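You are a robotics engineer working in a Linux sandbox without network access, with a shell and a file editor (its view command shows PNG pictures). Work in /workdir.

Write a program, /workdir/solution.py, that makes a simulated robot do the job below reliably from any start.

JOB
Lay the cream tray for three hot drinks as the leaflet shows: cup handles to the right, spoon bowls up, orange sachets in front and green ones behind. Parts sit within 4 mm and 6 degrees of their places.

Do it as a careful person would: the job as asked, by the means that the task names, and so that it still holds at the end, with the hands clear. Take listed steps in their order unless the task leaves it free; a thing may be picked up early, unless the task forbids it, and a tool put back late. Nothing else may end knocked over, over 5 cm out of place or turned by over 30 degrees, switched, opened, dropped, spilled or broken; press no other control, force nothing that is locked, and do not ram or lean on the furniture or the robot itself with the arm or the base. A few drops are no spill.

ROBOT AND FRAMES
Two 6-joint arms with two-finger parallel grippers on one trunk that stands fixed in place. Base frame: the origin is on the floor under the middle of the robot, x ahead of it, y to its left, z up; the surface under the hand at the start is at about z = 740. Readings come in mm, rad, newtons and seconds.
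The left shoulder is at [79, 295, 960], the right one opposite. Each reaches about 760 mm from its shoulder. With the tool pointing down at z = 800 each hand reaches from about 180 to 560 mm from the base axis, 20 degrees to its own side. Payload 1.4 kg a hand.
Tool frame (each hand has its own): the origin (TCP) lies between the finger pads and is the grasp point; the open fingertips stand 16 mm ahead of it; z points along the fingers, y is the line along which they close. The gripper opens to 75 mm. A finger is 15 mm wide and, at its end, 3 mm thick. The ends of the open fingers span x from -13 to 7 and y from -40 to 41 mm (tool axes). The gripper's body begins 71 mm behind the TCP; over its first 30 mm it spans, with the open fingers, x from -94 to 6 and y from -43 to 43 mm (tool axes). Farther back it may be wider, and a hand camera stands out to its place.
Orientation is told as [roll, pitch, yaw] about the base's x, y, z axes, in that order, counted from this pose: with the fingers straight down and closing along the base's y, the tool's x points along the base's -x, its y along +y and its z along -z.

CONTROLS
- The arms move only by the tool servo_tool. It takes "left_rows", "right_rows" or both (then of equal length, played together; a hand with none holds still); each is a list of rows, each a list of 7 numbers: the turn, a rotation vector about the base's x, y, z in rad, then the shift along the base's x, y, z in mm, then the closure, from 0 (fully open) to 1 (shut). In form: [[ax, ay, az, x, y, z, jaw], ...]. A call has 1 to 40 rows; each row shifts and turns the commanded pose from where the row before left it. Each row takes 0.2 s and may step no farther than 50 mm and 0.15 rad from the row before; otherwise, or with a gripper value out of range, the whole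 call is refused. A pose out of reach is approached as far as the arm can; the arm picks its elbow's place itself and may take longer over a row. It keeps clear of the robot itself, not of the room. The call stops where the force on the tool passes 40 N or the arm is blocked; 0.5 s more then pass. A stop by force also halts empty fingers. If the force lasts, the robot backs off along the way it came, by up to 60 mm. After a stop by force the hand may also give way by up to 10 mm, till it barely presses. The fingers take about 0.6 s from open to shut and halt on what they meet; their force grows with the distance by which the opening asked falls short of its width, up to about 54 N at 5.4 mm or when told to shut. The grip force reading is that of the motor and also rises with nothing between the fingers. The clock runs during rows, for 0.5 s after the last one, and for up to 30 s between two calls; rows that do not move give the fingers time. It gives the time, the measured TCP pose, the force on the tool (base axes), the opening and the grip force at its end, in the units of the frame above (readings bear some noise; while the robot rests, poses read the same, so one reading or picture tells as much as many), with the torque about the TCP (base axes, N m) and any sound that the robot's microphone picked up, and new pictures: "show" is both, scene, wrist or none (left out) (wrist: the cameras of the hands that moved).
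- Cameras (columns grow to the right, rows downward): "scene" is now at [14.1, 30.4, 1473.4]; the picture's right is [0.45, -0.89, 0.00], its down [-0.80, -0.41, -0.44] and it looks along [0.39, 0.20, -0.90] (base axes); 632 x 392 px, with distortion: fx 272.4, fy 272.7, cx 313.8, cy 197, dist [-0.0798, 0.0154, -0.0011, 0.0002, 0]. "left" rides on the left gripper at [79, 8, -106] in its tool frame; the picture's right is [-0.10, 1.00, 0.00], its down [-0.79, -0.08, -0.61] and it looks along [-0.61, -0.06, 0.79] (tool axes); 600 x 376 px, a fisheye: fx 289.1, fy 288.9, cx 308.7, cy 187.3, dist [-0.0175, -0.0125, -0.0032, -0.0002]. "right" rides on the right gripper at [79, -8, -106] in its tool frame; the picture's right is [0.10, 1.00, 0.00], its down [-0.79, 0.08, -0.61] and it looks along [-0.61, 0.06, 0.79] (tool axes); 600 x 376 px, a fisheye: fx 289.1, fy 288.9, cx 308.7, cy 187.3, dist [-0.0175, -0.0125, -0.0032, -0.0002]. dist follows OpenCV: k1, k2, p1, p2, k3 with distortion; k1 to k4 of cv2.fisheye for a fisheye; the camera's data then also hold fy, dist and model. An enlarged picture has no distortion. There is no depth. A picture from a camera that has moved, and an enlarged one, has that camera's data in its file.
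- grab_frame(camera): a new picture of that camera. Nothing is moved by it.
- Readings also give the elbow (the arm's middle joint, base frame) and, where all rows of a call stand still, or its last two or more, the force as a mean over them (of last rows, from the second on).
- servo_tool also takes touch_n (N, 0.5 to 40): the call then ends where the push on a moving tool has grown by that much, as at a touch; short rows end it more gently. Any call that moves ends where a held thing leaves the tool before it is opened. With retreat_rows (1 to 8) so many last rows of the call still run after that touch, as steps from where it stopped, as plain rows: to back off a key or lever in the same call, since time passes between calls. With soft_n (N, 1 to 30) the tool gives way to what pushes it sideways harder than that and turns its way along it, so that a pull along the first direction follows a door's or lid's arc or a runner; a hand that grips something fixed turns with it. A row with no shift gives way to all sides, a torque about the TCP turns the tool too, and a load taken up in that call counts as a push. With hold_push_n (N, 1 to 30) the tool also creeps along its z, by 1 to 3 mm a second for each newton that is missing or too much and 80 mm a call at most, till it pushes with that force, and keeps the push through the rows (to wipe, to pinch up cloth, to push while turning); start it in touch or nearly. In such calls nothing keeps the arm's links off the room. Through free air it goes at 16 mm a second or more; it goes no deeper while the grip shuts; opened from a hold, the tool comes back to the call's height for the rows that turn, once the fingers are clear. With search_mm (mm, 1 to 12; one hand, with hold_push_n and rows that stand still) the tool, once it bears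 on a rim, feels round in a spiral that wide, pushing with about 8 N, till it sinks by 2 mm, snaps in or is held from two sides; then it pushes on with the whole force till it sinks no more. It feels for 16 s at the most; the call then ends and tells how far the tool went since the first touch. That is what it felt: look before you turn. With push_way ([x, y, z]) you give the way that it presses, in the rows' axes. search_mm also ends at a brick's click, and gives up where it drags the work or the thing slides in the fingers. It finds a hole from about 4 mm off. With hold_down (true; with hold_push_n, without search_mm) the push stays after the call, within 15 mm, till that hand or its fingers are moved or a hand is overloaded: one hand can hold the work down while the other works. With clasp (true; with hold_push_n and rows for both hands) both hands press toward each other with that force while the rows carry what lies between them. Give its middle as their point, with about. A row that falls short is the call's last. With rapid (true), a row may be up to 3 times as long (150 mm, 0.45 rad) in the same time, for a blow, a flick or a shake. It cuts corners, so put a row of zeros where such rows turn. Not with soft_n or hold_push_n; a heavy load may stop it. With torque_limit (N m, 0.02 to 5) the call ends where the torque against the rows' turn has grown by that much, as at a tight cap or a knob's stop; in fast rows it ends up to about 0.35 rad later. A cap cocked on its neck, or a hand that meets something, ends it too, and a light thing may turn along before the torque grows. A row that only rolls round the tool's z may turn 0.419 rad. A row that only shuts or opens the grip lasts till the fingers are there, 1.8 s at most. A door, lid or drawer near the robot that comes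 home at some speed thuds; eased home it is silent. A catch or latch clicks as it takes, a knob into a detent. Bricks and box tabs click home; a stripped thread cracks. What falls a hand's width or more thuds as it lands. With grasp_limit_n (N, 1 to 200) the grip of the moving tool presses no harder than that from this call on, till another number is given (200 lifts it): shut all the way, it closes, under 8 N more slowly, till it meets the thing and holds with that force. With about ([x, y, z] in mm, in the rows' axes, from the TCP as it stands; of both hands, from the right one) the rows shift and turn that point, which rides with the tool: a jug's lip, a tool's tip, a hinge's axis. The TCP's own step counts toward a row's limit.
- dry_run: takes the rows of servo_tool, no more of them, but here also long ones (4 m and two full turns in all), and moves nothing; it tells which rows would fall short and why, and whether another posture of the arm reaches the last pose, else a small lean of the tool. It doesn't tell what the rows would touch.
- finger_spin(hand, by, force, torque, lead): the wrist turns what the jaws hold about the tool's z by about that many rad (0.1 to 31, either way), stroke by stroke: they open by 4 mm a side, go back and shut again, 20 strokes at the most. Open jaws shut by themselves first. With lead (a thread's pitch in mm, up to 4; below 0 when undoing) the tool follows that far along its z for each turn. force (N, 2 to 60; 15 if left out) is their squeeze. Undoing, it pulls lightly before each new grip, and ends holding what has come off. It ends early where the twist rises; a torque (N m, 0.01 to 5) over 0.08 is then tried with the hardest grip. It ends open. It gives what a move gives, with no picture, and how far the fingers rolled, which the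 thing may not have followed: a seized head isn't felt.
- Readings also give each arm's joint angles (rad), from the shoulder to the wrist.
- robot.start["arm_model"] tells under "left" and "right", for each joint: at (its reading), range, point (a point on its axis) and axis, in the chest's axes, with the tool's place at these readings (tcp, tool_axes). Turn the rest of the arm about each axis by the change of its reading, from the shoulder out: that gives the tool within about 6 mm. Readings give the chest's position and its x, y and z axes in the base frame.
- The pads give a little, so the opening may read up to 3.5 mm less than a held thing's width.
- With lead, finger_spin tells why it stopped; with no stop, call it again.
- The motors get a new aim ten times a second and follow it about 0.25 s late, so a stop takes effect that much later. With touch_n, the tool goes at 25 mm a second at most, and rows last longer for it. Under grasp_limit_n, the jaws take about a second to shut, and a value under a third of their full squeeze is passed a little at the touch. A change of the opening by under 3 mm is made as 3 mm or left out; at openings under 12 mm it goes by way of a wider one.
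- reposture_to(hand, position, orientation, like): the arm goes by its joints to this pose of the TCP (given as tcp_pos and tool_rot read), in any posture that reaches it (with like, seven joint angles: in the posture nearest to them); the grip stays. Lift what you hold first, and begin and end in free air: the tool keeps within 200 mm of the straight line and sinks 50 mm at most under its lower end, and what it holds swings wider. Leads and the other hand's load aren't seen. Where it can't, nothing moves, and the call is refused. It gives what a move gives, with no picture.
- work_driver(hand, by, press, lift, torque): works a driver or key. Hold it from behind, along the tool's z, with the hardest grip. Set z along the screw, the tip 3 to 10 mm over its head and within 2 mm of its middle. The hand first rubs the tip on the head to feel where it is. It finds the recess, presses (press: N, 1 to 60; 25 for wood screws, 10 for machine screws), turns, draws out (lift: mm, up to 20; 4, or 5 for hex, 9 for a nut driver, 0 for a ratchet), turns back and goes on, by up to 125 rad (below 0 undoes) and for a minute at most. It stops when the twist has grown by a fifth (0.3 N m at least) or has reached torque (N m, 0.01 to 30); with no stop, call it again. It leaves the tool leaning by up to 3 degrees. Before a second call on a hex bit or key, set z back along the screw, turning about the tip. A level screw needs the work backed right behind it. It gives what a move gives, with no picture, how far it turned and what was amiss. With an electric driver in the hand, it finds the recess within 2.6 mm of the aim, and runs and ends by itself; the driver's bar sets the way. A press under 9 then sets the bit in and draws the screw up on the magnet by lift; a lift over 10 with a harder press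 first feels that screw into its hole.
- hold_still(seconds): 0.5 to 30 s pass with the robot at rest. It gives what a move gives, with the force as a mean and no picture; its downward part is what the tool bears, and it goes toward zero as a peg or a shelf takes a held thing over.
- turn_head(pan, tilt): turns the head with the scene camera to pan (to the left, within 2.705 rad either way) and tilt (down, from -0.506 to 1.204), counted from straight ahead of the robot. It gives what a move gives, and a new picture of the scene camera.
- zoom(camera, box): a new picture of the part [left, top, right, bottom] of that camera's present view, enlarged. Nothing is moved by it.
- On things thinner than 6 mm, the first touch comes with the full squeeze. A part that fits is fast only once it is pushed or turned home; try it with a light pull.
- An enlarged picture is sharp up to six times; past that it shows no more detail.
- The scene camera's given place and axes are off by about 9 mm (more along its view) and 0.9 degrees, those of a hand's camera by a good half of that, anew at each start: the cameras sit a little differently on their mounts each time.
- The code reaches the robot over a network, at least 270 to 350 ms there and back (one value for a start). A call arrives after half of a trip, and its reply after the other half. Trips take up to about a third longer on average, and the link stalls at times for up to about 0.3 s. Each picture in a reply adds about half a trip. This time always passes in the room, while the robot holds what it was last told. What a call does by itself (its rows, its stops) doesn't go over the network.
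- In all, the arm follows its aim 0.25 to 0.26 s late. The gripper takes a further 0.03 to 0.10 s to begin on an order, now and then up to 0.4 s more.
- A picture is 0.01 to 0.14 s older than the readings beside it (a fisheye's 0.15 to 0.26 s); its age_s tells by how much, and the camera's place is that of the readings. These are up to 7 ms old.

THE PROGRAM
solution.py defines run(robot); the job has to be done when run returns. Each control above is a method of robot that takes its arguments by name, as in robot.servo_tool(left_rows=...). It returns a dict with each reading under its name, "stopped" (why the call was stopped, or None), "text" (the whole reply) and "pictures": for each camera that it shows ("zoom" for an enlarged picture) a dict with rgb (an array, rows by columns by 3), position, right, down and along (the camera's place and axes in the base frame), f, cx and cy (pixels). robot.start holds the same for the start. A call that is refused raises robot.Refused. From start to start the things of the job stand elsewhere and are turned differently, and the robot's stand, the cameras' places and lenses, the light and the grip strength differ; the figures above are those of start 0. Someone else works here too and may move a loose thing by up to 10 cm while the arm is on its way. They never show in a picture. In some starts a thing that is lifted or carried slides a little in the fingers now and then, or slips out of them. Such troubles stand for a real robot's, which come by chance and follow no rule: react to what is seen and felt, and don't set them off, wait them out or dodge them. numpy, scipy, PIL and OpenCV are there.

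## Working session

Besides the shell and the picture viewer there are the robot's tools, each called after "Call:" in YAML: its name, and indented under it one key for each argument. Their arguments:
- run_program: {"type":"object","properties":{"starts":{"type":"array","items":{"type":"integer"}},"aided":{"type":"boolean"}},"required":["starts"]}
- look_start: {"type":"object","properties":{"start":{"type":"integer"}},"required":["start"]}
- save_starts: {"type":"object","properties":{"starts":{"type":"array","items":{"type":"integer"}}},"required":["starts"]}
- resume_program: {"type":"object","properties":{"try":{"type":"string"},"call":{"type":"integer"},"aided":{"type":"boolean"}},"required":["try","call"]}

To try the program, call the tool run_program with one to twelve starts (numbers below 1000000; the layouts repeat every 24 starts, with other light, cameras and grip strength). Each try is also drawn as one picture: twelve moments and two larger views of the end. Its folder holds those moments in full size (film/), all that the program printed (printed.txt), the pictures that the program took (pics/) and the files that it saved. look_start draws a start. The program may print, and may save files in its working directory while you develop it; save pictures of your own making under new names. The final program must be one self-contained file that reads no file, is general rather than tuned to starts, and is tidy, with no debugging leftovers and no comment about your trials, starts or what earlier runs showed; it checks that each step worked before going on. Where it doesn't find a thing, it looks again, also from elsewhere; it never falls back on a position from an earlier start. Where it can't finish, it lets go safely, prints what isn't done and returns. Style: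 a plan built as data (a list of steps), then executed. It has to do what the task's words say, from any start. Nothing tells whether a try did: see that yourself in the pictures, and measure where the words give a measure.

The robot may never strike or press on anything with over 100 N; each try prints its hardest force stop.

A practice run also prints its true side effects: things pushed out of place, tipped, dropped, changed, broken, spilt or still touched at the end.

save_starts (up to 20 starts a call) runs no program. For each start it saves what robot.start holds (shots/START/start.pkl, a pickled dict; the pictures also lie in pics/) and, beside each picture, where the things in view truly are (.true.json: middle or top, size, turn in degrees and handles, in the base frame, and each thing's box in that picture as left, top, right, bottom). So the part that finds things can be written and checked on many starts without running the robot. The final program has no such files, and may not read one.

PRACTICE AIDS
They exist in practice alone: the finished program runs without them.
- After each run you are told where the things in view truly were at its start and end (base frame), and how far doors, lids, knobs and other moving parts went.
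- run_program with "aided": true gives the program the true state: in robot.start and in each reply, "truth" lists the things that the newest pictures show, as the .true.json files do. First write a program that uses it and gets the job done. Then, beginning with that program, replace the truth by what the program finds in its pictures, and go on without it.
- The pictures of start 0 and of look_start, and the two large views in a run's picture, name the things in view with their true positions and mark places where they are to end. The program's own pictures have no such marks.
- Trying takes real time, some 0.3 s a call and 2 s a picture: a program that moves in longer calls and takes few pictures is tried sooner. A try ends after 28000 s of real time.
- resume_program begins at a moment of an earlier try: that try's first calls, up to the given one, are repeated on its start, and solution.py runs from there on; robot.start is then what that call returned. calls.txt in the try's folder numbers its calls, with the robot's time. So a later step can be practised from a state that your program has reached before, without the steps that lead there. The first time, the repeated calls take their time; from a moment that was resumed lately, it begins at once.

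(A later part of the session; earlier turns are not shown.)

```bash
cd /workdir; ls; wc -l src/*.py; cat src/a_geom.py src/g_skills.py src/h_run.py
```

```text
__pycache__
dev
m.png
m0.png
m1.png
m2.png
m3.png
mont.py
old
pics
runs
shots
solution.py
src
src_bak_0300
start0
summ.py
    95 src/a_geom.py
   296 src/b_arm.py
   254 src/c_view.py
   518 src/d_shapes.py
   479 src/e_world.py
   311 src/f_plan.py
   288 src/g_skills.py
   299 src/h_run.py
  2540 total
from collections import Counter, defaultdict
from contextlib import suppress
from dataclasses import dataclass, replace
from functools import cache
from heapq import heappop, heappush
from itertools import product

import cv2
import numpy as np
from scipy.linalg import block_diag
from scipy.ndimage import maximum_filter
from scipy.spatial.distance import cdist
from scipy.spatial.transform import Rotation
from scipy.stats import siegelslopes

# ------------------------------------------------------------------ geometry
# Poses are 4 x 4 matrices, lengths are in mm.

X, Y, Z = np.eye(3)
DEG = np.pi / 180


def unit(v):
    v = np.asarray(v, float)
    return v / np.maximum(np.linalg.norm(v, axis=-1, keepdims=True), 1e-9)


def pose(position=(0, 0, 0), rotation=None):
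    T = np.zeros(np.shape(position)[:-1] + (4, 4)) + np.eye(4)
    T[..., :3, 3] = position
    if rotation is not None:
        T[..., :3, :3] = rotation
    return T


def rotvec_matrix(v):
    return cv2.Rodrigues(np.asarray(v, float))[0]


def rotvec(R):
    return Rotation.from_matrix(R[:3, :3]).as_rotvec()


def shift(x=0.0, y=0.0, z=0.0):
    return pose((x, y, z))


def turn(axis, degrees):
    return pose(rotation=rotvec_matrix(axis * degrees * DEG))


def inverse(T):
    return pose(-T[:3, :3].T @ T[:3, 3], T[:3, :3].T)


def apply(T, points):
    points = np.asarray(points, float)
    return points @ np.swapaxes(T[..., :3, :3], -1, -2) + (T[..., None, :3, 3] if points.ndim > 1 else T[..., :3, 3])


def nudged(T, delta):
    """T shifted by delta[:3] (mm) and turned about its own origin by delta[3:] (degrees), in outer axes."""
    return pose(T[:3, 3] + delta[:3], rotvec_matrix(np.asarray(delta[3:]) * DEG) @ T[:3, :3])


def difference(A, B):
    """The delta for which nudged(B, delta) is A."""
    return np.r_[A[:3, 3] - B[:3, 3], rotvec(A[:3, :3] @ B[:3, :3].T) / DEG]


def yaw_of(T):
    return np.arctan2(T[1, 0] - T[0, 1], T[0, 0] + T[1, 1]) / DEG


def tilt_of(T):
    return np.arccos(np.clip(T[2, 2], -1, 1)) / DEG


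def wrap(degrees, period=360.0):
    return (degrees + period / 2) % period - period / 2


def upright(x, y, z, yaw=0.0):
    return shift(x, y, z) @ turn(Z, yaw)


def norm(v):
    return float(np.linalg.norm(v))

def note(*words):
    pass

def record(*things):
    pass



# ------------------------------------------------------------------ taking and leaving things

VIEWPOINTS = (((0, 0), 0, 0), ((0, 0), 10, -60), ((0, -40), 0, 60), ((0, 60), 25, 30), ((20, -60), 25, -20), ((0, 0), 35, 60))
CLOSE_VIEWPOINTS = ((12, 90, 0), (12, 90, 15), (12, -90, 15), (12, -90, 0), (5, 0, 0), (22, 60, 10), (22, -60, 10))
LOOKOUTS = list(product((300, 520), (-380, -130, 160, 420, 680)))


class Hands:
    """The skills. Each checks its own outcome and raises Trouble if that is not as planned."""

    def __init__(self, world):
        self.world, self.planner = world, Planner(world)

    def travel(self, arm, q, margin=ROOMY):
        arm.swing(self.planner.way(arm, q, margin))

    def park(self, arm):
        """Take an empty hand out of the head camera's way."""
        if not arm.parked and not arm.held:
            self.travel(arm, PARKED[arm.name])

    def view_from_above(self, arm, point, lean, roll, distance=300, steeper=0, margin=ROOMY):
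        """Take the hand to where its camera sees the point, and return the picture; None if there is no such place."""
        heading = np.arctan2(point[1] - 300 * arm.side, point[0] - 60) / DEG
        tool = turn(Z, heading) @ turn(Y, -lean) @ pinch(roll, -steeper)
        camera = tool @ arm.mount
        sight = camera[:3, :3] @ [0, -np.sin(15 * DEG), np.cos(15 * DEG)]
        tools = np.array([pose(point - distance * (share * sight - up * Z) - camera[:3, 3]) @ tool
                          for share in (1, 1.13, 1.26) for up in (0, 0.13)])
        clear = self.planner.gauge(arm, 0.15 * distance)(tools) >= ROOMY
        tools = tools[np.isfinite(strain(arm.angles(tools))) & clear]
        if len(tools):
            self.travel(arm, arm.angles(tools[0]), margin)
            return self.world.hand_view(arm)
        return None

    def calibrate(self, arm):
        """Look at the tray from several postures, to learn where the hand truly is."""
        looks = 0
        for (x, y), lean, roll in VIEWPOINTS:
            point = apply(self.world.tray.pose, (x, y + 45 * (arm.side - 1), 0))
            view = self.view_from_above(arm, point, lean, roll, margin=ROOMY + 25 * (looks < 2))
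            if view and self.world.look_at_fingers(view) and not self.world.look(arm, view=view):
                self.world.balance(view)
                looks += 1
        self.park(arm)
        if looks < 2:
            raise Trouble(f"the {arm.name} hand does not see the tray")

    def look_about(self, thing):
        """Look for a lost thing with the hands' cameras, nearest to where it was first."""
        for roll, spot in product((0, -60, 60), sorted(LOOKOUTS, key=lambda spot: norm(spot - thing.last[:2, 3]))):
            arm = self.world.arms[int(spot[1] < 0)]
            if thing.lost and not arm.held:
                self.park(self.world.other(arm))
                view = self.view_from_above(arm, np.array([*spot, MAT]), 5, roll, margin=ROOMY + 25)
                if view:
                    self.world.search(thing, [view], np.add(spot, [[-150, -190], [150, 190]]))
        for arm in self.world.arms:
            self.park(arm)

    def inspect(self, thing):
        """Fit a thing and what stands in it to two pictures from close above, which tell their turns best."""
        arm, riders = self.world.arms[int(thing.middle[1] < 0)], self.world.load(thing)[1:]
        top, views = thing.middle + 60 * Z, []
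        for lean, roll, steeper in CLOSE_VIEWPOINTS:
            view = len(views) < 5 and self.view_from_above(arm, top, lean, roll, 170, steeper)
            if view and not self.world.look(arm, view=view):
                views.append(self.world.zoom(top - 15 * Z, 70, view))
                views[-1].tag = lean, roll, steeper
        self.park(arm)
        note("collect", thing, [self.world.zoom(thing.middle, 125), *views])

    def watch(self, arm, things=(), near=None, both=False, strict=True):
        """Look with the hand's camera, or with the head's too; what stands near a point helps to place the hand."""
        world = self.world
        near = things[0].middle if near is None else near
        others = [t for t in world.things if t not in (*things, arm.held, world.tray) and t.shape is not LEAFLET]
        helpers = sorted((t for t in others if norm(t.middle - near) < 170), key=lambda t: norm(t.middle - near))[:5]
        missed = world.look(arm, things, helpers, [world.zoom(near, 165)] if both else [])
        if missed and strict:
            raise Trouble(f"the {missed[0].name} is not where it should be")

    def approach(self, arm, thing, grasp, style, both=False, rotation=None):
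        """Bring the open fingers round the thing, looking on the way. They are turned as it is, unless told how."""
        shape = thing.shape

        def target(distance):
            tool = lifted(thing.pose @ grasp, thing.pose[:3, 3], 0, style)
            return backed_off(shape.way_in, tool if rotation is None else pose(tool[:3, 3], rotation), distance, style)
        things = [thing, *([thing.support] if thing.support not in (None, self.world.tray) else [])]
        arm.open_to(shape.gap)
        self.travel(arm, arm.angles(target(shape.depth + HOVER)))
        self.watch(arm, things, both=True)
        arm.step(target(shape.depth + 14))
        self.watch(arm, things, both=both)
        note("  approach", arm.miss(target(shape.depth + 14)))
        arm.creep(target, shape.depth + 14, shape.depth + 3, 6)
        arm.settle(target(shape.depth + 3), within=1.5)
        arm.creep(target, shape.depth + 3, 0, 7)
        self.watch(arm, things)
        arm.settle(target(0), within=0.9)
        note("  at", arm.miss(target(0)), arm.force)

    def take(self, arm, thing, grasp):
        """Shut the fingers; they turn and centre the thing between them."""
        arm.squeeze(thing.shape.squeeze)
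        note("  width", arm.width)
        if not max(thing.shape.width - 4.5, 0.4) < arm.width < thing.shape.width + 4:
            raise Trouble(f"the {arm.name} hand did not get the {thing.name}")
        slip = difference(inverse(arm.tool) @ thing.pose @ grasp, np.eye(4)) * SLIDING
        thing.put(thing.pose, thing.shape.play)
        arm.held, arm.held_width = thing, arm.width
        arm.grip = arm.first_grip = nudged(np.eye(4), slip) @ inverse(grasp)
        arm.update()

    def pick(self, arm, thing, grasp):
        costs = self.planner.taking(arm, thing, grasp[None])[..., 0]
        i, k = np.unravel_index(costs.argmin(), costs.shape)
        shape, lift = thing.shape, thing.lift
        style, twist = shape.styles[i], turn(Z, shape.twists[k])
        self.approach(arm, thing, twist @ grasp, style)
        thing.pose = lifted(thing.pose @ twist, thing.pose[:3, 3], 0, style)
        self.take(arm, thing, grasp)
        foot = thing.pose[:3, 3]
        start, clear = leaned(arm.tool, foot, -style.lean()), min(lift, 55 if shape.slim else 40)
        for low, high, stride in ((0, clear, 10), (clear, lift, 26))[:1 + (clear < lift)]:
            arm.creep(lambda height: lifted(start, foot, height, style), low, high, stride, arm.grip[:3, 3])
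        self.watch(arm, near=thing.middle)

    def hand_over(self, giver, place):
        """Pass the held thing to the other hand, which is returned."""
        thing, taker = giver.held, self.world.other(giver)
        onward = self.planner.leaving(taker, thing, place, thing.shape.grasps).min((0, 1))
        cost, chosen, meeting = self.planner.meeting(giver, inverse(giver.grip), taker, thing, onward)
        note("  meeting", cost)
        if not np.isfinite(cost):
            raise Trouble(f"the hands cannot pass the {thing.name}")
        grasp = thing.shape.grasps[chosen]
        self.travel(giver, giver.angles(meeting @ inverse(giver.grip)))
        self.watch(giver, near=thing.middle, both=True)
        thing.put(thing.pose, (2, 2, 2, 1, 1, 1))
        giver.held = None
        try:
            self.approach(taker, thing, grasp, thing.shape.styles[0], both=True)
            self.take(taker, thing, grasp)
        finally:
            giver.held = thing
        self.release(giver)
        self.watch(taker, near=thing.middle, both=True)
        with suppress(NoWay):       # if the taker is in the way, the giver waits where it is
            self.park(giver)
        return taker

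    def put(self, arm, place, anyhow=False):
        """Set the held thing down at the place; `anyhow`, also if it cannot be seen or does not go in."""
        thing, shape, foot = arm.held, arm.held.shape, arm.grip[:3, 3]
        costs = self.planner.leaving(arm, thing, place, inverse(arm.grip)[None])[..., 0]
        note("  put cost", costs.min(), costs.min(1))
        if not np.isfinite(costs.min()):
            raise Trouble(f"the {thing.name} cannot be put down with this grip")
        i, chosen = np.unravel_index(costs.argmin(), costs.shape)
        style, high, low, edge = shape.styles[i], place.rim + 16, place.rim + 7, place.rim + 2.5

        def target(height):
            seat = shift(shape.slant * style.lean()) @ place.poses()[chosen]
            return lifted(seat @ inverse(arm.grip), seat[:3, 3], height, style)

        def miss(height):
            return arm.miss(target(height), arm.grip[:3, 3])

        def watch(height, things=(), both=True):
            self.watch(arm, things, thing.middle, both, not anyhow)
            note("  lower", height, miss(height), arm.force, place)

        def line_up():
            arm.step(target(high + 4))
            arm.step(target(high))
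            arm.creep(target, high, low, 5, foot)
            watch(low)
            if norm(miss(low)[3:]) > 2.0:
                arm.step(target(low))
            arm.creep(target, low, edge, 3, foot)
            arm.settle(target(edge), foot)
            note("  at rim", miss(edge))

        def descend():
            marks = np.linspace(edge, 3, int(place.rim / 6) + 2)
            for upper, lower in zip(marks, marks[1:]):
                arm.creep(target, upper, lower, 6, foot, (0.4, 0.4, 0.3))
                if miss(lower)[2] < (-4 if arm.force[2] > 5 else -12):
                    return
            if shape.flat:
                arm.settle(target(3), foot)
            if not shape.slim:      # pressing on a slim thing would swing its foot aside
                arm.creep(target, 3, -2, 6, foot, (0.4, 0.4, 0))
        self.travel(arm, arm.angles(target(place.lift)))
        watch(place.lift, [place.support] * (place.support is not self.world.tray))
        for last in (False, False, True):
            line_up()
            descend()
            watch(0, both=False)
            down = -miss(0)[2] < max(2.2, place.rim / 3)
            true = shape.slim or norm(miss(0)[:2]) < 2.2 and (shape.flat or place.error(thing)[1] < 3.2)
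            if down and (true or last) or anyhow and last:
                break
            arm.creep(target, -miss(0)[2], high, 12, foot)
        else:
            raise Trouble(f"the {thing.name} does not go down into its place")
        self.leave(arm, place, style)

    def adjust(self, arm, thing, grasp, place, style):
        """Set a thing right where it stands: the shutting fingers straighten a flat one, and the hand turns any other."""
        if thing.shape.flat:
            self.approach(arm, thing, grasp, style, rotation=(place.nearest(thing.pose) @ grasp)[:3, :3])
            thing.pose = place.nearest(thing.pose)
            arm.step(thing.pose @ grasp)
            arm.settle(thing.pose @ grasp, within=0.5)
            note("  pinch", arm.miss(thing.pose @ grasp))
            self.take(arm, thing, grasp)
        else:
            self.approach(arm, thing, grasp, style)
            self.take(arm, thing, inverse(thing.pose) @ arm.tool)
            for last in (False, False, False, True):
                self.watch(arm, near=thing.middle)
                target = place.nearest(thing.pose) @ inverse(arm.grip)
                miss = arm.miss(target, arm.grip[:3, 3])
                note("  turn", miss, arm.force, place)
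                if last or norm(miss[:2]) < 0.8 and norm(miss[3:]) < 1.3:
                    break
                if norm(miss[3:]) > 1.0:
                    arm.step(target)
                arm.settle(target, arm.grip[:3, 3])
        self.leave(arm, place, style)

    def leave(self, arm, place, style):
        """Let go of the held thing at the place, and see how it stands."""
< truncated lines 363-408 >
...      merits = np.minimum(gaps, 15) - np.abs(distances - 50) / 20 - i
            options += [(merits[k], distances[k], i) for k in range(len(distances)) if usable[1:k + 1].all()]
        _, distance, i = max(options)
        arm.creep(lambda d: target(d, shape.styles[i]), 0, distance, 10, gain=(0.3, 0.3, 0))


# ------------------------------------------------------------------ the job

ROUGH, FINE, FINEST = (6.5, 12.0), (3.0, 4.5), (1.6, 2.5)      # mm and degrees that are aimed at
ALLOWED = (3.8, 5.7)                                            # and those that will do in the end
MOST_MOVES = 9


@dataclass(eq=False)
class Step:
    """Bring a thing of this name to a pose in the frame of its support."""
    name: str
    support: str
    pose: np.ndarray
    rim: float
    lift: float = 35.0
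    period: float = 0.0
    aim: tuple = FINE


def make_plan():
    def on_tray(xy):
        return shift(*xy, TRAY.FLOOR)
    slots, drinks = slot_places(*TRAY.RACK), ("blue", "green", "red")
    rows = ("orange", "orange", "purple", "purple", "green", "green")

    def cutlery(aim):
        yield Step("holder", "tray", on_tray(TRAY.HOLDER_RING), 6.2, period=120, aim=aim)
        for tube in HOLDER.TUBES:
            yield Step("spoon", "holder", tube @ shift(z=HOLDER.FLOOR), HOLDER.TUBE_TOP - HOLDER.FLOOR, HOLDER.wall, 360)
    return [*(Step(rows[i] + " sachet", "tray", on_tray(slots[i]), 33.4, 92, 360) for i in (5, 3, 1, 4, 2, 0)),
            *cutlery(ROUGH),        # the spoons push the holder about as they go in,
            *cutlery(FINEST),       # so it is set right when all are in
            *(Step(colour + " jar", "tray", on_tray(ring), 6.1) for colour, ring in TRAY.JAR_RINGS.items()),
            *(Step(colour + " lid", colour + " jar", shift(z=JAR.HEIGHT - LID.SEAT), LID.SEAT) for colour in TRAY.JAR_RINGS),
            *(Step(colour + " saucer", "tray", on_tray(TRAY.SAUCER_RINGS[colour]), 2.1) for colour in drinks),
            *(Step(colour + " cup", colour + " saucer", upright(0, 0, SAUCER.WELL, -90), 2.7, 40, 360) for colour in drinks[::-1])]


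INVENTORY = [("box", FULL_BOX, WHITE), ("stand", STAND, ANY),
             *((f"{colour} {kind}", shape, COLOURS[colour]) for kind, shape in (("cup", CUP), ("saucer", SAUCER))
               for colour in ("red", "green", "blue")),
             ("holder", HOLDER, BLACK),
             *((f"{colour} {kind}", shape, COLOURS[colour]) for kind, shape in (("jar", JAR), ("lid", LID))
               for colour in ("yellow", "white"))]


class Job:
    """Works through a plan, always at the first step that the table does not show to be done."""

    def __init__(self, robot, plan):
        self.plan, self.arms = plan, [Arm(robot, "left"), Arm(robot, "right")]
        self.world = World(robot, self.arms)
        self.hands, self.moves, self.placings = Hands(self.world), Counter(), Counter()
        self.measured = []      # the things that have been measured since the last move
        self.troubles = (Trouble, robot.Refused, ValueError)

    def named(self, name):
        return [thing for thing in self.world.things if thing.name == name and not thing.lost]

    def survey(self):
        """Find everything with the head's camera, calibrate the hands, and look with them for what is still missing."""
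        world = self.world
        for arm in self.arms:
            arm.swing([PARKED[arm.name]])
        world.find_tray()
        world.find_plate()
        world.search(world.expect("leaflet", LEAFLET, ANY), [world.zoom(apply(world.tray.pose, [250, 0, 110]), 400)],
                     world.tray.pose[:2, 3] + [[120, -100], [300, 100]])
        views = world.overview()
        for entry in INVENTORY:
            world.search(world.expect(*entry), views)
            self.unpack()
        for arm in self.arms:
            self.hands.calibrate(arm)

    def unpack(self):
        """Add the sachets and the spoons once the box and the stand are found."""
        for box in self.named("box"):
            if box.shape is FULL_BOX:
                self.world.find_sachets(box)
        for stand in self.named("stand"):
            if not any(thing.shape is SPOON for thing in self.world.things):
                self.world.find_spoons(stand)

    def review(self):
        """Check that everything is where it is believed to be, and look for whatever is not."""
        world, views = self.world, self.world.overview()
        things = sorted((thing for thing in world.things if thing.shape is not LEAFLET), key=lambda thing: thing.level)
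        for thing in things:
            if thing.lost or thing in [arm.held for arm in self.arms]:
                continue
            agreement = world.agreement(views, thing)
            if agreement < BORNE_OUT:
                agreement = world.agreement([world.close_up(thing)], thing)
            if agreement < BORNE_OUT:
                note("MOVED", thing.name, agreement)
                before = thing.local, thing.covariance, thing.support
                thing.lose()
                if not self.find(thing, views, max(BORNE_OUT, agreement + 0.2)) and agreement > 0.35:
                    thing.local, thing.covariance, thing.support = before
        for thing in things:
            if thing.lost and not thing.support and not self.find(thing, views) and not thing.shape.flat:
                self.hands.look_about(thing)
        self.unpack()

    def find(self, thing, views, least=BORNE_OUT):
        world, spot = self.world, thing.last[:2, 3]
        places = [place for place in self.nests(thing) if norm(place.poses()[0][:2, 3] - spot) < 80]
        near = np.clip(spot + [[-140], [140]], *WORK_AREA)
        found = world.search_at(thing, places, least + 0.08) or not thing.shape.flat and any(
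            world.search(thing, views, area, least) for area in (near, WORK_AREA))
        note("FOUND", thing.name, found, thing.pose[:3, 3], tilt_of(thing.pose), thing.last[:3, 3])
        return found

    def place(self, step):
        """The step's place, turned as the tray is as far as its support allows; None if that is not known."""
        for support in self.named(step.support):
            twist, period = yaw_of(self.world.tray.pose) - yaw_of(support.pose), support.shape.period
            local = turn(Z, twist - wrap(twist, period) if period else twist) @ step.pose
            return Place(support, local, step.rim, step.lift, step.period)
        return None

    def nests(self, thing):
        """The free places in which a thing of this shape can stand."""
        tray, kind = self.world.tray, thing.name.split()[-1]
        places = [self.place(step) for step in self.plan if step.name.endswith(kind)]
        if thing.shape is SACHET:
            places += [Place(box, shift(x, y, BOX.FLOOR), 33.8, SACHET.lift, 360)
                       for box in self.named("box") for x, y in slot_places(0, 0)]
        elif thing.shape is SPOON:
            places = [replace(place, period=30) for place in places if place]
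            places += [Place(stand, shift(x, 0, STAND.FLOOR), 41.5, SPOON.lift, 30)
                       for stand in self.named("stand") for x in STAND.HOLES]
        elif thing.shape is CUP:
            places = [replace(place, period=45) for place in places if place]
        elif thing.shape.tips:
            places += [Place(tray, shift(*ring, TRAY.FLOOR), 2.1) for ring in TRAY.SAUCER_RINGS.values()]
        others = [other for other in self.world.things if other.shape.tips and other is not thing]
        return [place for place in places if place and all(
            other is place.support or norm(other.pose[:3, 3] - place.poses()[0][:3, 3]) > 15 for other in others)]

    def occupant(self, step):
        place = self.place(step)
        return next((thing for thing in self.named(step.name) if place and place.holds(thing)), None)

    def error(self, step):
        """By how many mm and degrees the step's thing is off: on its support, and at last also on the tray."""
        thing, place = self.occupant(step), self.place(step)
        if thing is None:
            return np.full(2, np.inf)
        on_tray = [Place(self.world.tray, below.pose @ step.pose, period=step.period)
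                   for below in self.plan[:self.plan.index(step)] if below.name == step.support and below.aim is not ROUGH]
        return np.max([each.error(thing) for each in (place, *on_tray)], axis=0)

    def is_done(self, step):
        riders = self.world.load(self.occupant(step))[1:]
        worth_refining = self.placings[step] < 2 and all(rider.shape.slim for rider in riders)
        return np.all(self.error(step) < np.maximum(step.aim, 0 if worth_refining else ALLOWED))

    def next_step(self):
        """The first step that is not done; one that is only not exact is passed over when it has had its moves."""
        for step in self.plan:
            thing = self.occupant(step)
            if self.is_done(step) or thing and self.moves[step] >= MOST_MOVES:
                continue
            if thing and thing not in self.measured:
                self.measure(thing)
            if not self.is_done(step):
                return step
        return None

    def measure(self, thing):
        """Measure a thing that has been placed, along with a loose thing that carries it."""
        thing = thing.support if thing.support and thing.support.shape.tips else thing
        load = self.world.load(thing)
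        self.world.measure(thing)
        if len(load) > 1 and load[1].shape is SPOON:
            self.attempt(self.hands.inspect, thing)
        self.measured += load

    def next_move(self, step, place):
        taken = [self.occupant(other) for other in self.plan]
        things = [self.occupant(step)] if self.occupant(step) else [t for t in self.named(step.name) if t not in taken]
        if not place or not things:
            raise Trouble(f"the {step.name if place else step.support} cannot be found")
        moves, planner = [], self.hands.planner
        for thing in things:
            loaded = len(self.world.load(thing)) > 1
            if isinstance(thing.shape, Holder):
                thing.shape = FULL_HOLDER if loaded else HOLDER
            nearly_right = place.holds(thing) and place.error(thing)[1] < 18
            if thing.shape.adjustable and nearly_right and (loaded or self.moves[step] % 3):
                moves += [planner.adjustment(arm, thing, place) for arm in self.arms]
                if np.isfinite(min(moves).cost):
                    break
            stations = [nest for nest in self.nests(thing) if not nest.holds(thing)]
            if thing.shape is SPOON:
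                stations = [replace(place, period=30)]
            moves.append(planner.route(thing, place, stations))
        move = min(moves)
        if not np.isfinite(move.cost):
            if not move.thing.support:
                move.thing.lose()
                self.hands.look_about(move.thing)
            raise Trouble(f"there is no way to bring the {step.name} to its place")
        note("route", move.thing.name, round(move.cost, 1), move.arm.name, move.goal is place, "A" if move.in_place else move.passed)
        return move

    def carry_out(self, step):
        """Make one move toward a step."""
        hands, place = self.hands, self.place(step)
        move = self.next_move(step, place)
        thing, self.measured = move.thing, []
        origin = next((nest for nest in self.nests(thing) if nest.holds(thing)), None) or Place(
            self.world.tray, inverse(self.world.tray.pose) @ thing.pose, 0.0, thing.lift, 15)
        try:
            if move.in_place:
                hands.adjust(move.arm, thing, move.grasp, place, move.in_place)
            else:
                hands.pick(move.arm, thing, move.grasp)
                hands.put(hands.hand_over(move.arm, move.goal) if move.passed else move.arm, move.goal)
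            self.placings[step] += move.goal is place
            for arm in self.arms:
                hands.park(arm)
            self.measure(thing)
            if move.goal is place and not self.is_done(step):
                hands.planner.shun(move)
        except self.troubles as trouble:
            note("TROUBLE", trouble)
            hands.planner.shun(move)
            self.recover(thing, move.goal, origin)

    def attempt(self, action, *arguments):
        """Whether the action runs without trouble."""
        try:
            action(*arguments)
        except self.troubles as trouble:
            note("TROUBLE again", trouble)
            return False
        return True

    def get_clear(self, shape):
        """Draw both hands back and park the empty ones. Returns the arm that still holds something, if one does."""
        for _ in range(3):
            for arm in sorted(self.arms, key=lambda arm: bool(arm.held)):
                self.attempt(self.hands.withdraw, arm, shape)
            if all([self.attempt(self.hands.park, arm) for arm in self.arms]):
                break
        return next((arm for arm in self.arms if arm.held), None)

    def recover(self, thing, goal, origin):
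        """Get the hands clear. If one still holds the thing, look about, and put it at its goal or else anywhere safe."""
        arm = self.get_clear(thing.shape)
        if arm:
            self.attempt(self.review)
        for place, anyhow in ((goal, False), (origin, False), *((nest, True) for nest in [origin, *self.nests(thing)])):
            if arm and not place.support.lost:
                self.attempt(self.hands.put, arm, place, anyhow)
                arm = self.get_clear(thing.shape)
        if arm:
            self.attempt(self.hands.let_down, arm)
            self.get_clear(thing.shape)
        if thing.support:
            self.measure(thing)
        elif not thing.lost:
            thing.lose()

    def work(self):
        self.survey()
        while True:
            self.review()
            step = self.next_step()
            if step is None:
                for thing in filter(None, map(self.occupant, self.plan)):
                    if thing not in self.measured:
                        self.measure(thing)
                step = self.next_step()
            if step is None or self.moves[step] >= MOST_MOVES:
                return
            self.moves[step] += 1
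            note("=====", step.name, self.moves[step])
            if not self.attempt(self.carry_out, step):
                self.moves[step] += MOST_MOVES // 3


def run(robot):
    job = Job(robot, make_plan())
    note("job", job)
    try:
        job.work()
    except job.troubles as trouble:
        note("TROUBLE final", trouble)
        print("Stopped:", trouble)
    for step in {(step.name, step.pose.tobytes()): step for step in job.plan}.values():
        if not (job.world.tray and np.all(job.error(step) <= (4.0, 6.0))):
            print("Not done:", step.name, "on the", step.support)
    note("end", job)
```

```bash
cd /workdir; cat src/f_plan.py
```

```text
# ------------------------------------------------------------------ choosing grasps and ways

TRUNK = drum(70, 860, 1600, -20, 0)
HOVER, ROOMY = 24.0, 20.0
MEETING_SPOTS = [(x, y, MAT + z) for x in (340, 400) for y in (-90, -30, 30, 90) for z in (170, 230)]
MEETING_TURNS = Rotation.from_euler("ZYZ", list(product(range(0, 360, 20), range(10, 100, 20), range(0, 360, 20))),
                                    degrees=True).as_matrix()


@dataclass(eq=False)
class Place:
    """Where a thing is to stand: on what, at which pose in that one's frame, and under how high a rim."""
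    support: Thing
    pose: np.ndarray
    rim: float = 0.0
    lift: float = 35.0      # how far above it the thing is clear of all that stands round it
    period: float = 0.0     # the turn after which it is right again; 0 if any turn is

    def poses(self):
        return self.support.pose @ self.pose @ np.array([turn(Z, yaw) for yaw in np.arange(0, 360, self.period or 15.0)])

    def nearest(self, T):
        """The one of its poses that is turned most like this one."""
        return min(self.poses(), key=lambda seat: norm(difference(seat, T)[3:]))

    def error(self, thing):
        """By how many mm and degrees the thing is off."""
        T = inverse(self.support.pose @ self.pose) @ thing.pose
        twist = abs(wrap(yaw_of(T), self.period)) if self.period else 0.0
        return norm(apply(T, thing.shape.middle) - thing.shape.middle), float(np.hypot(tilt_of(T), twist))

    def holds(self, thing):
        """Whether the thing stands here, however badly."""
        return self.error(thing)[0] < 14

    def receive(self, thing):
        """A thing that is let go here comes to stand at a known height, unless it hangs on the rim."""
        frame = self.support.pose @ self.pose
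        T = inverse(frame) @ thing.pose
        if thing.shape.flat:
            thing.put(frame @ turn(Z, yaw_of(T)), (1.5, 1.5, 0.3, 3, 3, 3), self.support)
        else:
            thing.put(thing.pose, (1.5, 1.5, 1.5, 2, 2, 2), self.support)

    def seat(self, thing):
        """A thing that is seen to stand flat here is at a known height."""
        frame = self.support.pose @ self.pose
        T = inverse(frame) @ thing.pose
        if not thing.shape.flat and tilt_of(T) < 3 and abs(T[2, 3]) < 2.5:
            thing.put(frame @ upright(*T[:2, 3], 0, yaw_of(T)), (0.5, 0.5, 0.1, 0.1, 0.1, 2), self.support)


@dataclass(eq=False)
class Move:
    """One arm takes a thing with this grasp, and the thing goes to the goal, if need be through the other hand."""
    cost: float
    thing: Thing
    arm: Arm = None
    grasp: np.ndarray = None
    goal: Place = None
    passed: bool = False
    in_place: Style = None      # if the thing is only set right where it stands: how the hand comes and goes

    def __lt__(self, other):
        return self.cost < other.cost


class Room:
    """The solids and spheres that a moving arm has to keep clear of."""

    def __init__(self, solids, spheres=np.zeros((0, 4)), floor=MAT):
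        self.solids, self.spheres, self.floor = solids, spheres, floor

    def clearance(self, spheres):
        """The least gap for each set of spheres (..., n, 4), up to ROOMY mm."""
        flat = spheres.reshape(-1, 4)
        centres, gaps = flat[:, :3], np.minimum(flat[:, 2] - flat[:, 3] - self.floor, ROOMY)
        lows, highs = (centres - flat[:, 3:]).T.copy(), (centres + flat[:, 3:]).T.copy()
        for solid in self.solids:
            reach, near = np.abs(solid.frame[:3, :3]) @ solid.half + ROOMY, slice(None)
            for axis, middle in enumerate(solid.frame[:3, 3]):
                within = (lows[axis, near] < middle + reach[axis]) & (highs[axis, near] > middle - reach[axis])
                near = near[within] if axis else np.flatnonzero(within)
            gaps[near] = np.minimum(gaps[near], solid.distance(centres[near]) - flat[near, 3])
        if len(self.spheres):
            gaps = np.minimum(gaps, (cdist(centres, self.spheres[:, :3]) - self.spheres[:, 3]).min(1) - flat[:, 3])
        return gaps.reshape(spheres.shape[:-1]).min(-1)


def padded_hand(arm, width):
    """The hand's spheres, grown by what is doubtful about their places: more, the farther from the fingertips."""
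    spheres = hand_spheres(width, arm.side)
    spheres[:, 3] += np.clip(-spheres[:, 2] / 25 - 0.5, 0, 4)
    return spheres


def padded_arm(arm, tools):
    return arm.chain.spheres(arm.chain.joints(tools))[..., 1:, :] + [0, 0, 0, 6]


def strain(q):
    """The cost of postures: it grows toward the joints' limits, at last steeply, and is endless beyond them."""
    slack = np.minimum(q - LIMITS[:, 0], LIMITS[:, 1] - q)
    cost = sum(weight * np.maximum(1 - slack / zone, 0) ** 2
               for weight, zone in ((2.5, [.3, .3, .45, .19, .6, .33]), (14, [.1, .1, .16, .07, .1, .07]))).sum(-1)
    return np.where(slack.min(-1) > 0, cost, np.inf)


def crowding(gap):
    return np.where(gap > -1.5, (np.maximum(9 - gap, 0) / 3.2) ** 2 + 3 * np.maximum(2 - gap, 0) ** 2, np.inf)


def raised(tools, height):
    return shift(z=height) @ tools


def leaned(tools, pivots, degrees):
    return pose(pivots) @ turn(Y, -degrees) @ pose(-pivots) @ tools


def lifted(tools, foot, height, style):
    """The tools that have lifted a thing, in this style, off this point."""
    return raised(leaned(tools, foot, style.lean(height)), height)


def backed_off(way, tools, distance, style):
    """The tools moved back out of a grasp, along the direction that `way` gives for them."""
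    return pose(way(tools) * distance) @ leaned(tools, apply(tools, FINGERTIP * Z), style.lean(distance) - style.lean())


def beside(giver, grasp, taker, shape):
    """The cost of each of the taker's grasps beside the giver's hand."""
    room = Room([], moved_spheres(grasp, padded_hand(giver, shape.gap)), -np.inf)
    hands = moved_spheres(np.array([shape.grasps, shape.grasps @ shift(z=-30)]), padded_hand(taker, shape.gap))
    return crowding(0.7 * room.clearance(hands).min(0) - 4)


@cache
def pairings(giver, taker, shape):
    return np.array([beside(giver, grasp, taker, shape) for grasp in shape.grasps])


class Planner:
    def __init__(self, world):
        self.world, self.shunned = world, defaultdict(float)

    def room(self, but, floor=MAT, arm=None):
        return Room([TRUNK, *self.world.solids(but)], *([arm.spheres()] if arm else []), floor=floor)

    def costs(self, arm, thing, tools, foot, lift, rise, rooms):
        """For each style, the cost of lifting the thing so high and of the open hand's way to or from it.

        `rooms` hold what the hand has to keep clear of with the thing and without it.
        """
        shape, flat = thing.shape, tools.reshape(-1, 4, 4)
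        _, first, index = np.unique(np.round(flat.reshape(-1, 16) + 0.0013, 2), axis=0, return_index=True, return_inverse=True)
        flat, depth = flat[first], shape.depth
        costs = np.full((len(shape.styles), len(flat)), np.inf)
        for i, style in enumerate(shape.styles):
            holding = np.array([lifted(flat, foot, height, style) for height in np.linspace(0, lift, 4)])
            free = np.array([backed_off(shape.way_in, raised(holding[0], rise), distance, style)
                             for distance in (0, depth / 2, depth, depth + HOVER)])
            cost = strain(arm.angles(np.vstack([holding, free]))).max(0) + style.cost
            cost += (np.arccos(np.clip(-flat[:, 2, 2], -1, 1)) / (35 * DEG)) ** 2
            usable = np.flatnonzero(cost < costs.min(0))
            if len(usable):
                gaps = [rooms[0].clearance(moved_spheres(holding[:, usable], padded_hand(arm, shape.width))),
                        rooms[1].clearance(moved_spheres(free[:, usable], padded_hand(arm, shape.gap))),
                        rooms[0].clearance(padded_arm(arm, holding[::3, usable]))]
                costs[i, usable] = cost[usable] + crowding(np.vstack(gaps).min(0))
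        return costs[:, index.ravel()].reshape(len(costs), *tools.shape[:-2])

    def taking(self, arm, thing, grasps):
        """Costs by the style, the twist and the grasp."""
        shape, T = thing.shape, thing.pose
        floor = min(MAT, apply(T, shape.skin)[:, 2].min() + 18 * np.sin(tilt_of(T) * DEG))
        twists = np.array(shape.twists[:None if tilt_of(T) < 8 else 1])[:, None]
        tools = T @ np.array([turn(Z, twist) for twist in twists])[:, None] @ grasps
        twisting = np.where(shape.turnable(grasps) | (twists == 0), (twists / 20) ** 2, np.inf)
        rooms = self.room(self.world.load(thing), floor), self.room([thing], floor)
        return self.costs(arm, thing, tools, T[:3, 3], thing.lift, 0.0, rooms) + twisting

    def leaving(self, arm, thing, place, grasps):
        """Costs by the style, the place's turn and the grasp."""
        poses, shape, room = place.poses(), thing.shape, self.room(self.world.load(thing))
        return self.costs(arm, thing, poses[:, None] @ grasps, poses[0, :3, 3], place.lift, shape.rise, (room, room))

    def shun(self, move):
        """Make grasps like the one of a move that went wrong dearer."""
        likeness = np.trace(move.thing.shape.grasps[:, :3, :3] @ move.grasp[:3, :3].T, axis1=1, axis2=2)
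        self.shunned[move.arm, move.thing] += 3 * np.exp(4 * (likeness - 3))

    def adjustment(self, arm, thing, place):
        """The arm's best move that sets a thing right where it stands."""
        shape, rooms = thing.shape, (self.room(self.world.load(thing)), self.room([thing]))
        seat = place.nearest(thing.pose)
        poses, lift = (seat[None], 0) if shape.flat else (np.array([seat, thing.pose]), shape.depth)
        costs = self.costs(arm, thing, poses[:, None] @ shape.grasps, thing.pose[:3, 3], lift, 0, rooms).max(1)
        costs = costs[[not style.lean() for style in shape.styles]] + shape.awkwardness + self.shunned[arm, thing]
        i, k = np.unravel_index(costs.argmin(), costs.shape)
        return Move(costs[i, k], thing, arm, shape.grasps[k], place, in_place=shape.styles[i])

    def route(self, thing, place, stations):
        """The next move: straight to the place if that goes well, else to a station or through the other hand."""
        arms, grasps, awkwardness = self.world.arms, thing.shape.grasps, thing.shape.awkwardness
        first = np.array([self.taking(arm, thing, grasps).min((0, 1)) + awkwardness + self.shunned[arm, thing] for arm in arms])
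        last = np.array([self.leaving(arm, thing, place, grasps).min((0, 1)) for arm in arms])
        goals, ends = [place], [last]
        for station in stations if (first + last).min() > 9 else ():
            there = np.full((len(station.poses()), *first.shape), np.inf)
            for i, usable in enumerate(np.isfinite(np.minimum(first, last)) | thing.shape.slim):
                if usable.any():
                    there[:, i, usable] = self.leaving(arms[i], thing, station, grasps[usable]).min(0)
            for k, costs in enumerate(there):
                turned = replace(station, pose=station.pose @ turn(Z, k * station.period), period=360)
                goals.append(turned if station.period else station)
                ends.append(costs + (12 if thing.shape.slim else 5) + (costs + last + awkwardness).min())
        ends = np.array(ends)
        goal, i, k = np.unravel_index((first + ends).argmin(), ends.shape)
        best = Move((first + ends).min(), thing, arms[i], grasps[k], goals[goal])
        for i, (giver, taker) in enumerate((arms, arms[::-1]) if thing.shape.slim and best.cost > 9 else ()):
            onward = ends[:, 1 - i].min(0)
            bounds = first[i] + (onward + pairings(giver, taker, thing.shape)).min(1) + 4
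            for k in np.argsort(bounds)[:8]:
                if bounds[k] < best.cost:
                    cost, j, _ = self.meeting(giver, grasps[k], taker, thing, onward)
                    best = min(best, Move(first[i, k] + cost + 4, thing, giver, grasps[k], goals[ends[:, 1 - i, j].argmin()], True))
        return best

    def meeting(self, giver, grasp, taker, thing, costs):
        """The cost, the number of the taker's grasp and the thing's pose in the air for the best way to pass it on."""
        shape, eye, room = thing.shape, self.world.scene.pose[:3, 3], self.room([thing])
        costs = costs + beside(giver, grasp, taker, shape)
        poses = np.array([pose(spot) @ pose(np.zeros((len(MEETING_TURNS), 3)), MEETING_TURNS) @ pose(-shape.middle)
                          for spot in MEETING_SPOTS]).reshape(-1, 4, 4)

        def effort(arm, tools):
            tools = np.array([tools, tools @ shift(z=-shape.depth - HOVER)])
            return 0.5 * strain(arm.angles(tools)).max(0) + (1 + tools[0, :, 2, 2]) ** 2
        given = effort(giver, poses @ grasp) + 2 * (1 - np.abs((unit(eye - poses[:, :3, 3]) * poses[:, :3, 0]).sum(1)))
        poses, given = poses[np.isfinite(given)], given[np.isfinite(given)]
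        best = np.inf, 0, None
        for k in np.argsort(costs)[:5]:
            total = costs[k] + given + effort(taker, poses @ shape.grasps[k])
            for i in np.argsort(total)[:40]:
                if total[i] < best[0]:
                    tools = poses[i] @ grasp, poses[i] @ shape.grasps[k]
                    links = [padded_arm(arm, T) for arm, T in zip((giver, taker), tools)]
                    hands = [moved_spheres(T, padded_hand(arm, shape.gap)) for arm, T in zip((giver, taker), tools)]
                    if min(room.clearance(np.vstack(links + hands) + [0, 0, 0, 10]), Room([], hands[1]).clearance(links[0]),
                           Room([], np.vstack([links[0], hands[0]])).clearance(links[1])) >= ROOMY:
                        hidden = shaded(apply(poses[i], shape.skin), eye, np.vstack(links + hands)).mean()
                        best = min(best, (total[i] + 3 * hidden, k, poses[i]), key=lambda b: b[0])
        return best

    def gauge(self, arm, margin=ROOMY):
        """A function that tells for tool poses how clear the arm is with what it holds, up to the margin."""
        load = self.world.load(arm.held)
        room = self.room(load, arm=self.world.other(arm))
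        skins = [np.pad(apply(inverse(arm.tool) @ thing.pose, thing.shape.skin), ((0, 0), (0, 1))) for thing in load]
        hand = np.vstack([padded_hand(arm, arm.width), *skins]) + [0, 0, 0, margin - ROOMY]
        return lambda tools: np.minimum(room.clearance(moved_spheres(tools, hand)), room.clearance(padded_arm(arm, tools)))

    def way(self, arm, goal, margin=ROOMY):
        """Angles through which the arm can swing to these, clear of everything; a load is carried low."""
        gauge = self.gauge(arm, margin)

        def clearance(q):
            tools = arm.tool_at(q)
            return gauge(tools), tools[..., :3, 3]

        nodes = np.array([arm.q, goal, *self.waypoints(arm, arm.q), *self.waypoints(arm, goal)])
        nodes = np.vstack([nodes[:2], nodes[2:][np.isfinite(strain(nodes[2:]))]])
        gaps, places = clearance(nodes)
        tolls = (ROOMY - gaps) / 2 + bool(arm.held) * np.maximum(places[:, 2] - places[:2, 2].max(), 0) / 100
        keep = (gaps >= min(ROOMY, max(gaps[:2].min() + 5, 10))) | (np.arange(len(nodes)) < 2)
        nodes, gaps, tolls = nodes[keep], gaps[keep], tolls[keep]
        lengths = cdist(nodes * [1, 1, 1, .5, .5, .3], nodes * [1, 1, 1, .5, .5, .3]) + 0.25

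        def passable(i, j):
            q = nodes[i] + np.linspace(0, 1, int(14 * lengths[i, j]) + 5)[:, None] * (nodes[j] - nodes[i])
            gap, at = clearance(q)
            ends = [gaps[k] - 2 + 0.12 * np.linalg.norm(at - at[end], axis=1) for k, end in ((i, 0), (j, -1))]
            return (gap >= np.minimum(ROOMY - 2, np.minimum(*ends))).all()

        queue, reached = [(0.0, 0.0, [0])], set()
        while queue:
            _, length, path = heappop(queue)
            if path[-1] in reached or len(path) > 1 and not passable(*path[-2:]):
                continue
            if path[-1] == 1:
                return nodes[path[1:]]
            reached.add(path[-1])
            for j in set(range(len(nodes))) - reached:
                further = length + lengths[path[-1], j] + (j != 1) * tolls[j]
                heappush(queue, (further + (j != 1) * lengths[j, 1], further, path + [j]))
        raise NoWay(f"no free way for the {arm.name} arm")

    @staticmethod
    def waypoints(arm, q):
        """Postures above, behind, before and beside this one."""
        tool = arm.tool_at(q)
        out = unit((tool[:3, 3] - [60, 300 * arm.side, 0]) * [1, 1, 0])
        poses = [pose(up * Z - back * out) @ tool for up, back in
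                 ((25, 0), (50, 0), (90, 0), (140, 0), (40, 30), (80, 50), (130, 70), (180, 120), (110, -60), (0, 50))]
        poses += [tool @ shift(z=-back) for back in (40, 90)] + [shift(35) @ tool, shift(60, 0, 60) @ tool]
        high = [np.r_[q[0] + swerve, shoulder, elbow, wrist, yaw, q[5]] for swerve in (-0.4, 0, 0.4)
                for shoulder, elbow, wrist, yaw in ((.25, 1.55, 1.34, 1.57), (.45, 1.25, 1.3, 1.57), (.1, 1.6, .9, q[4]))]
        return [*arm.angles(np.array(poses)), *high]
```

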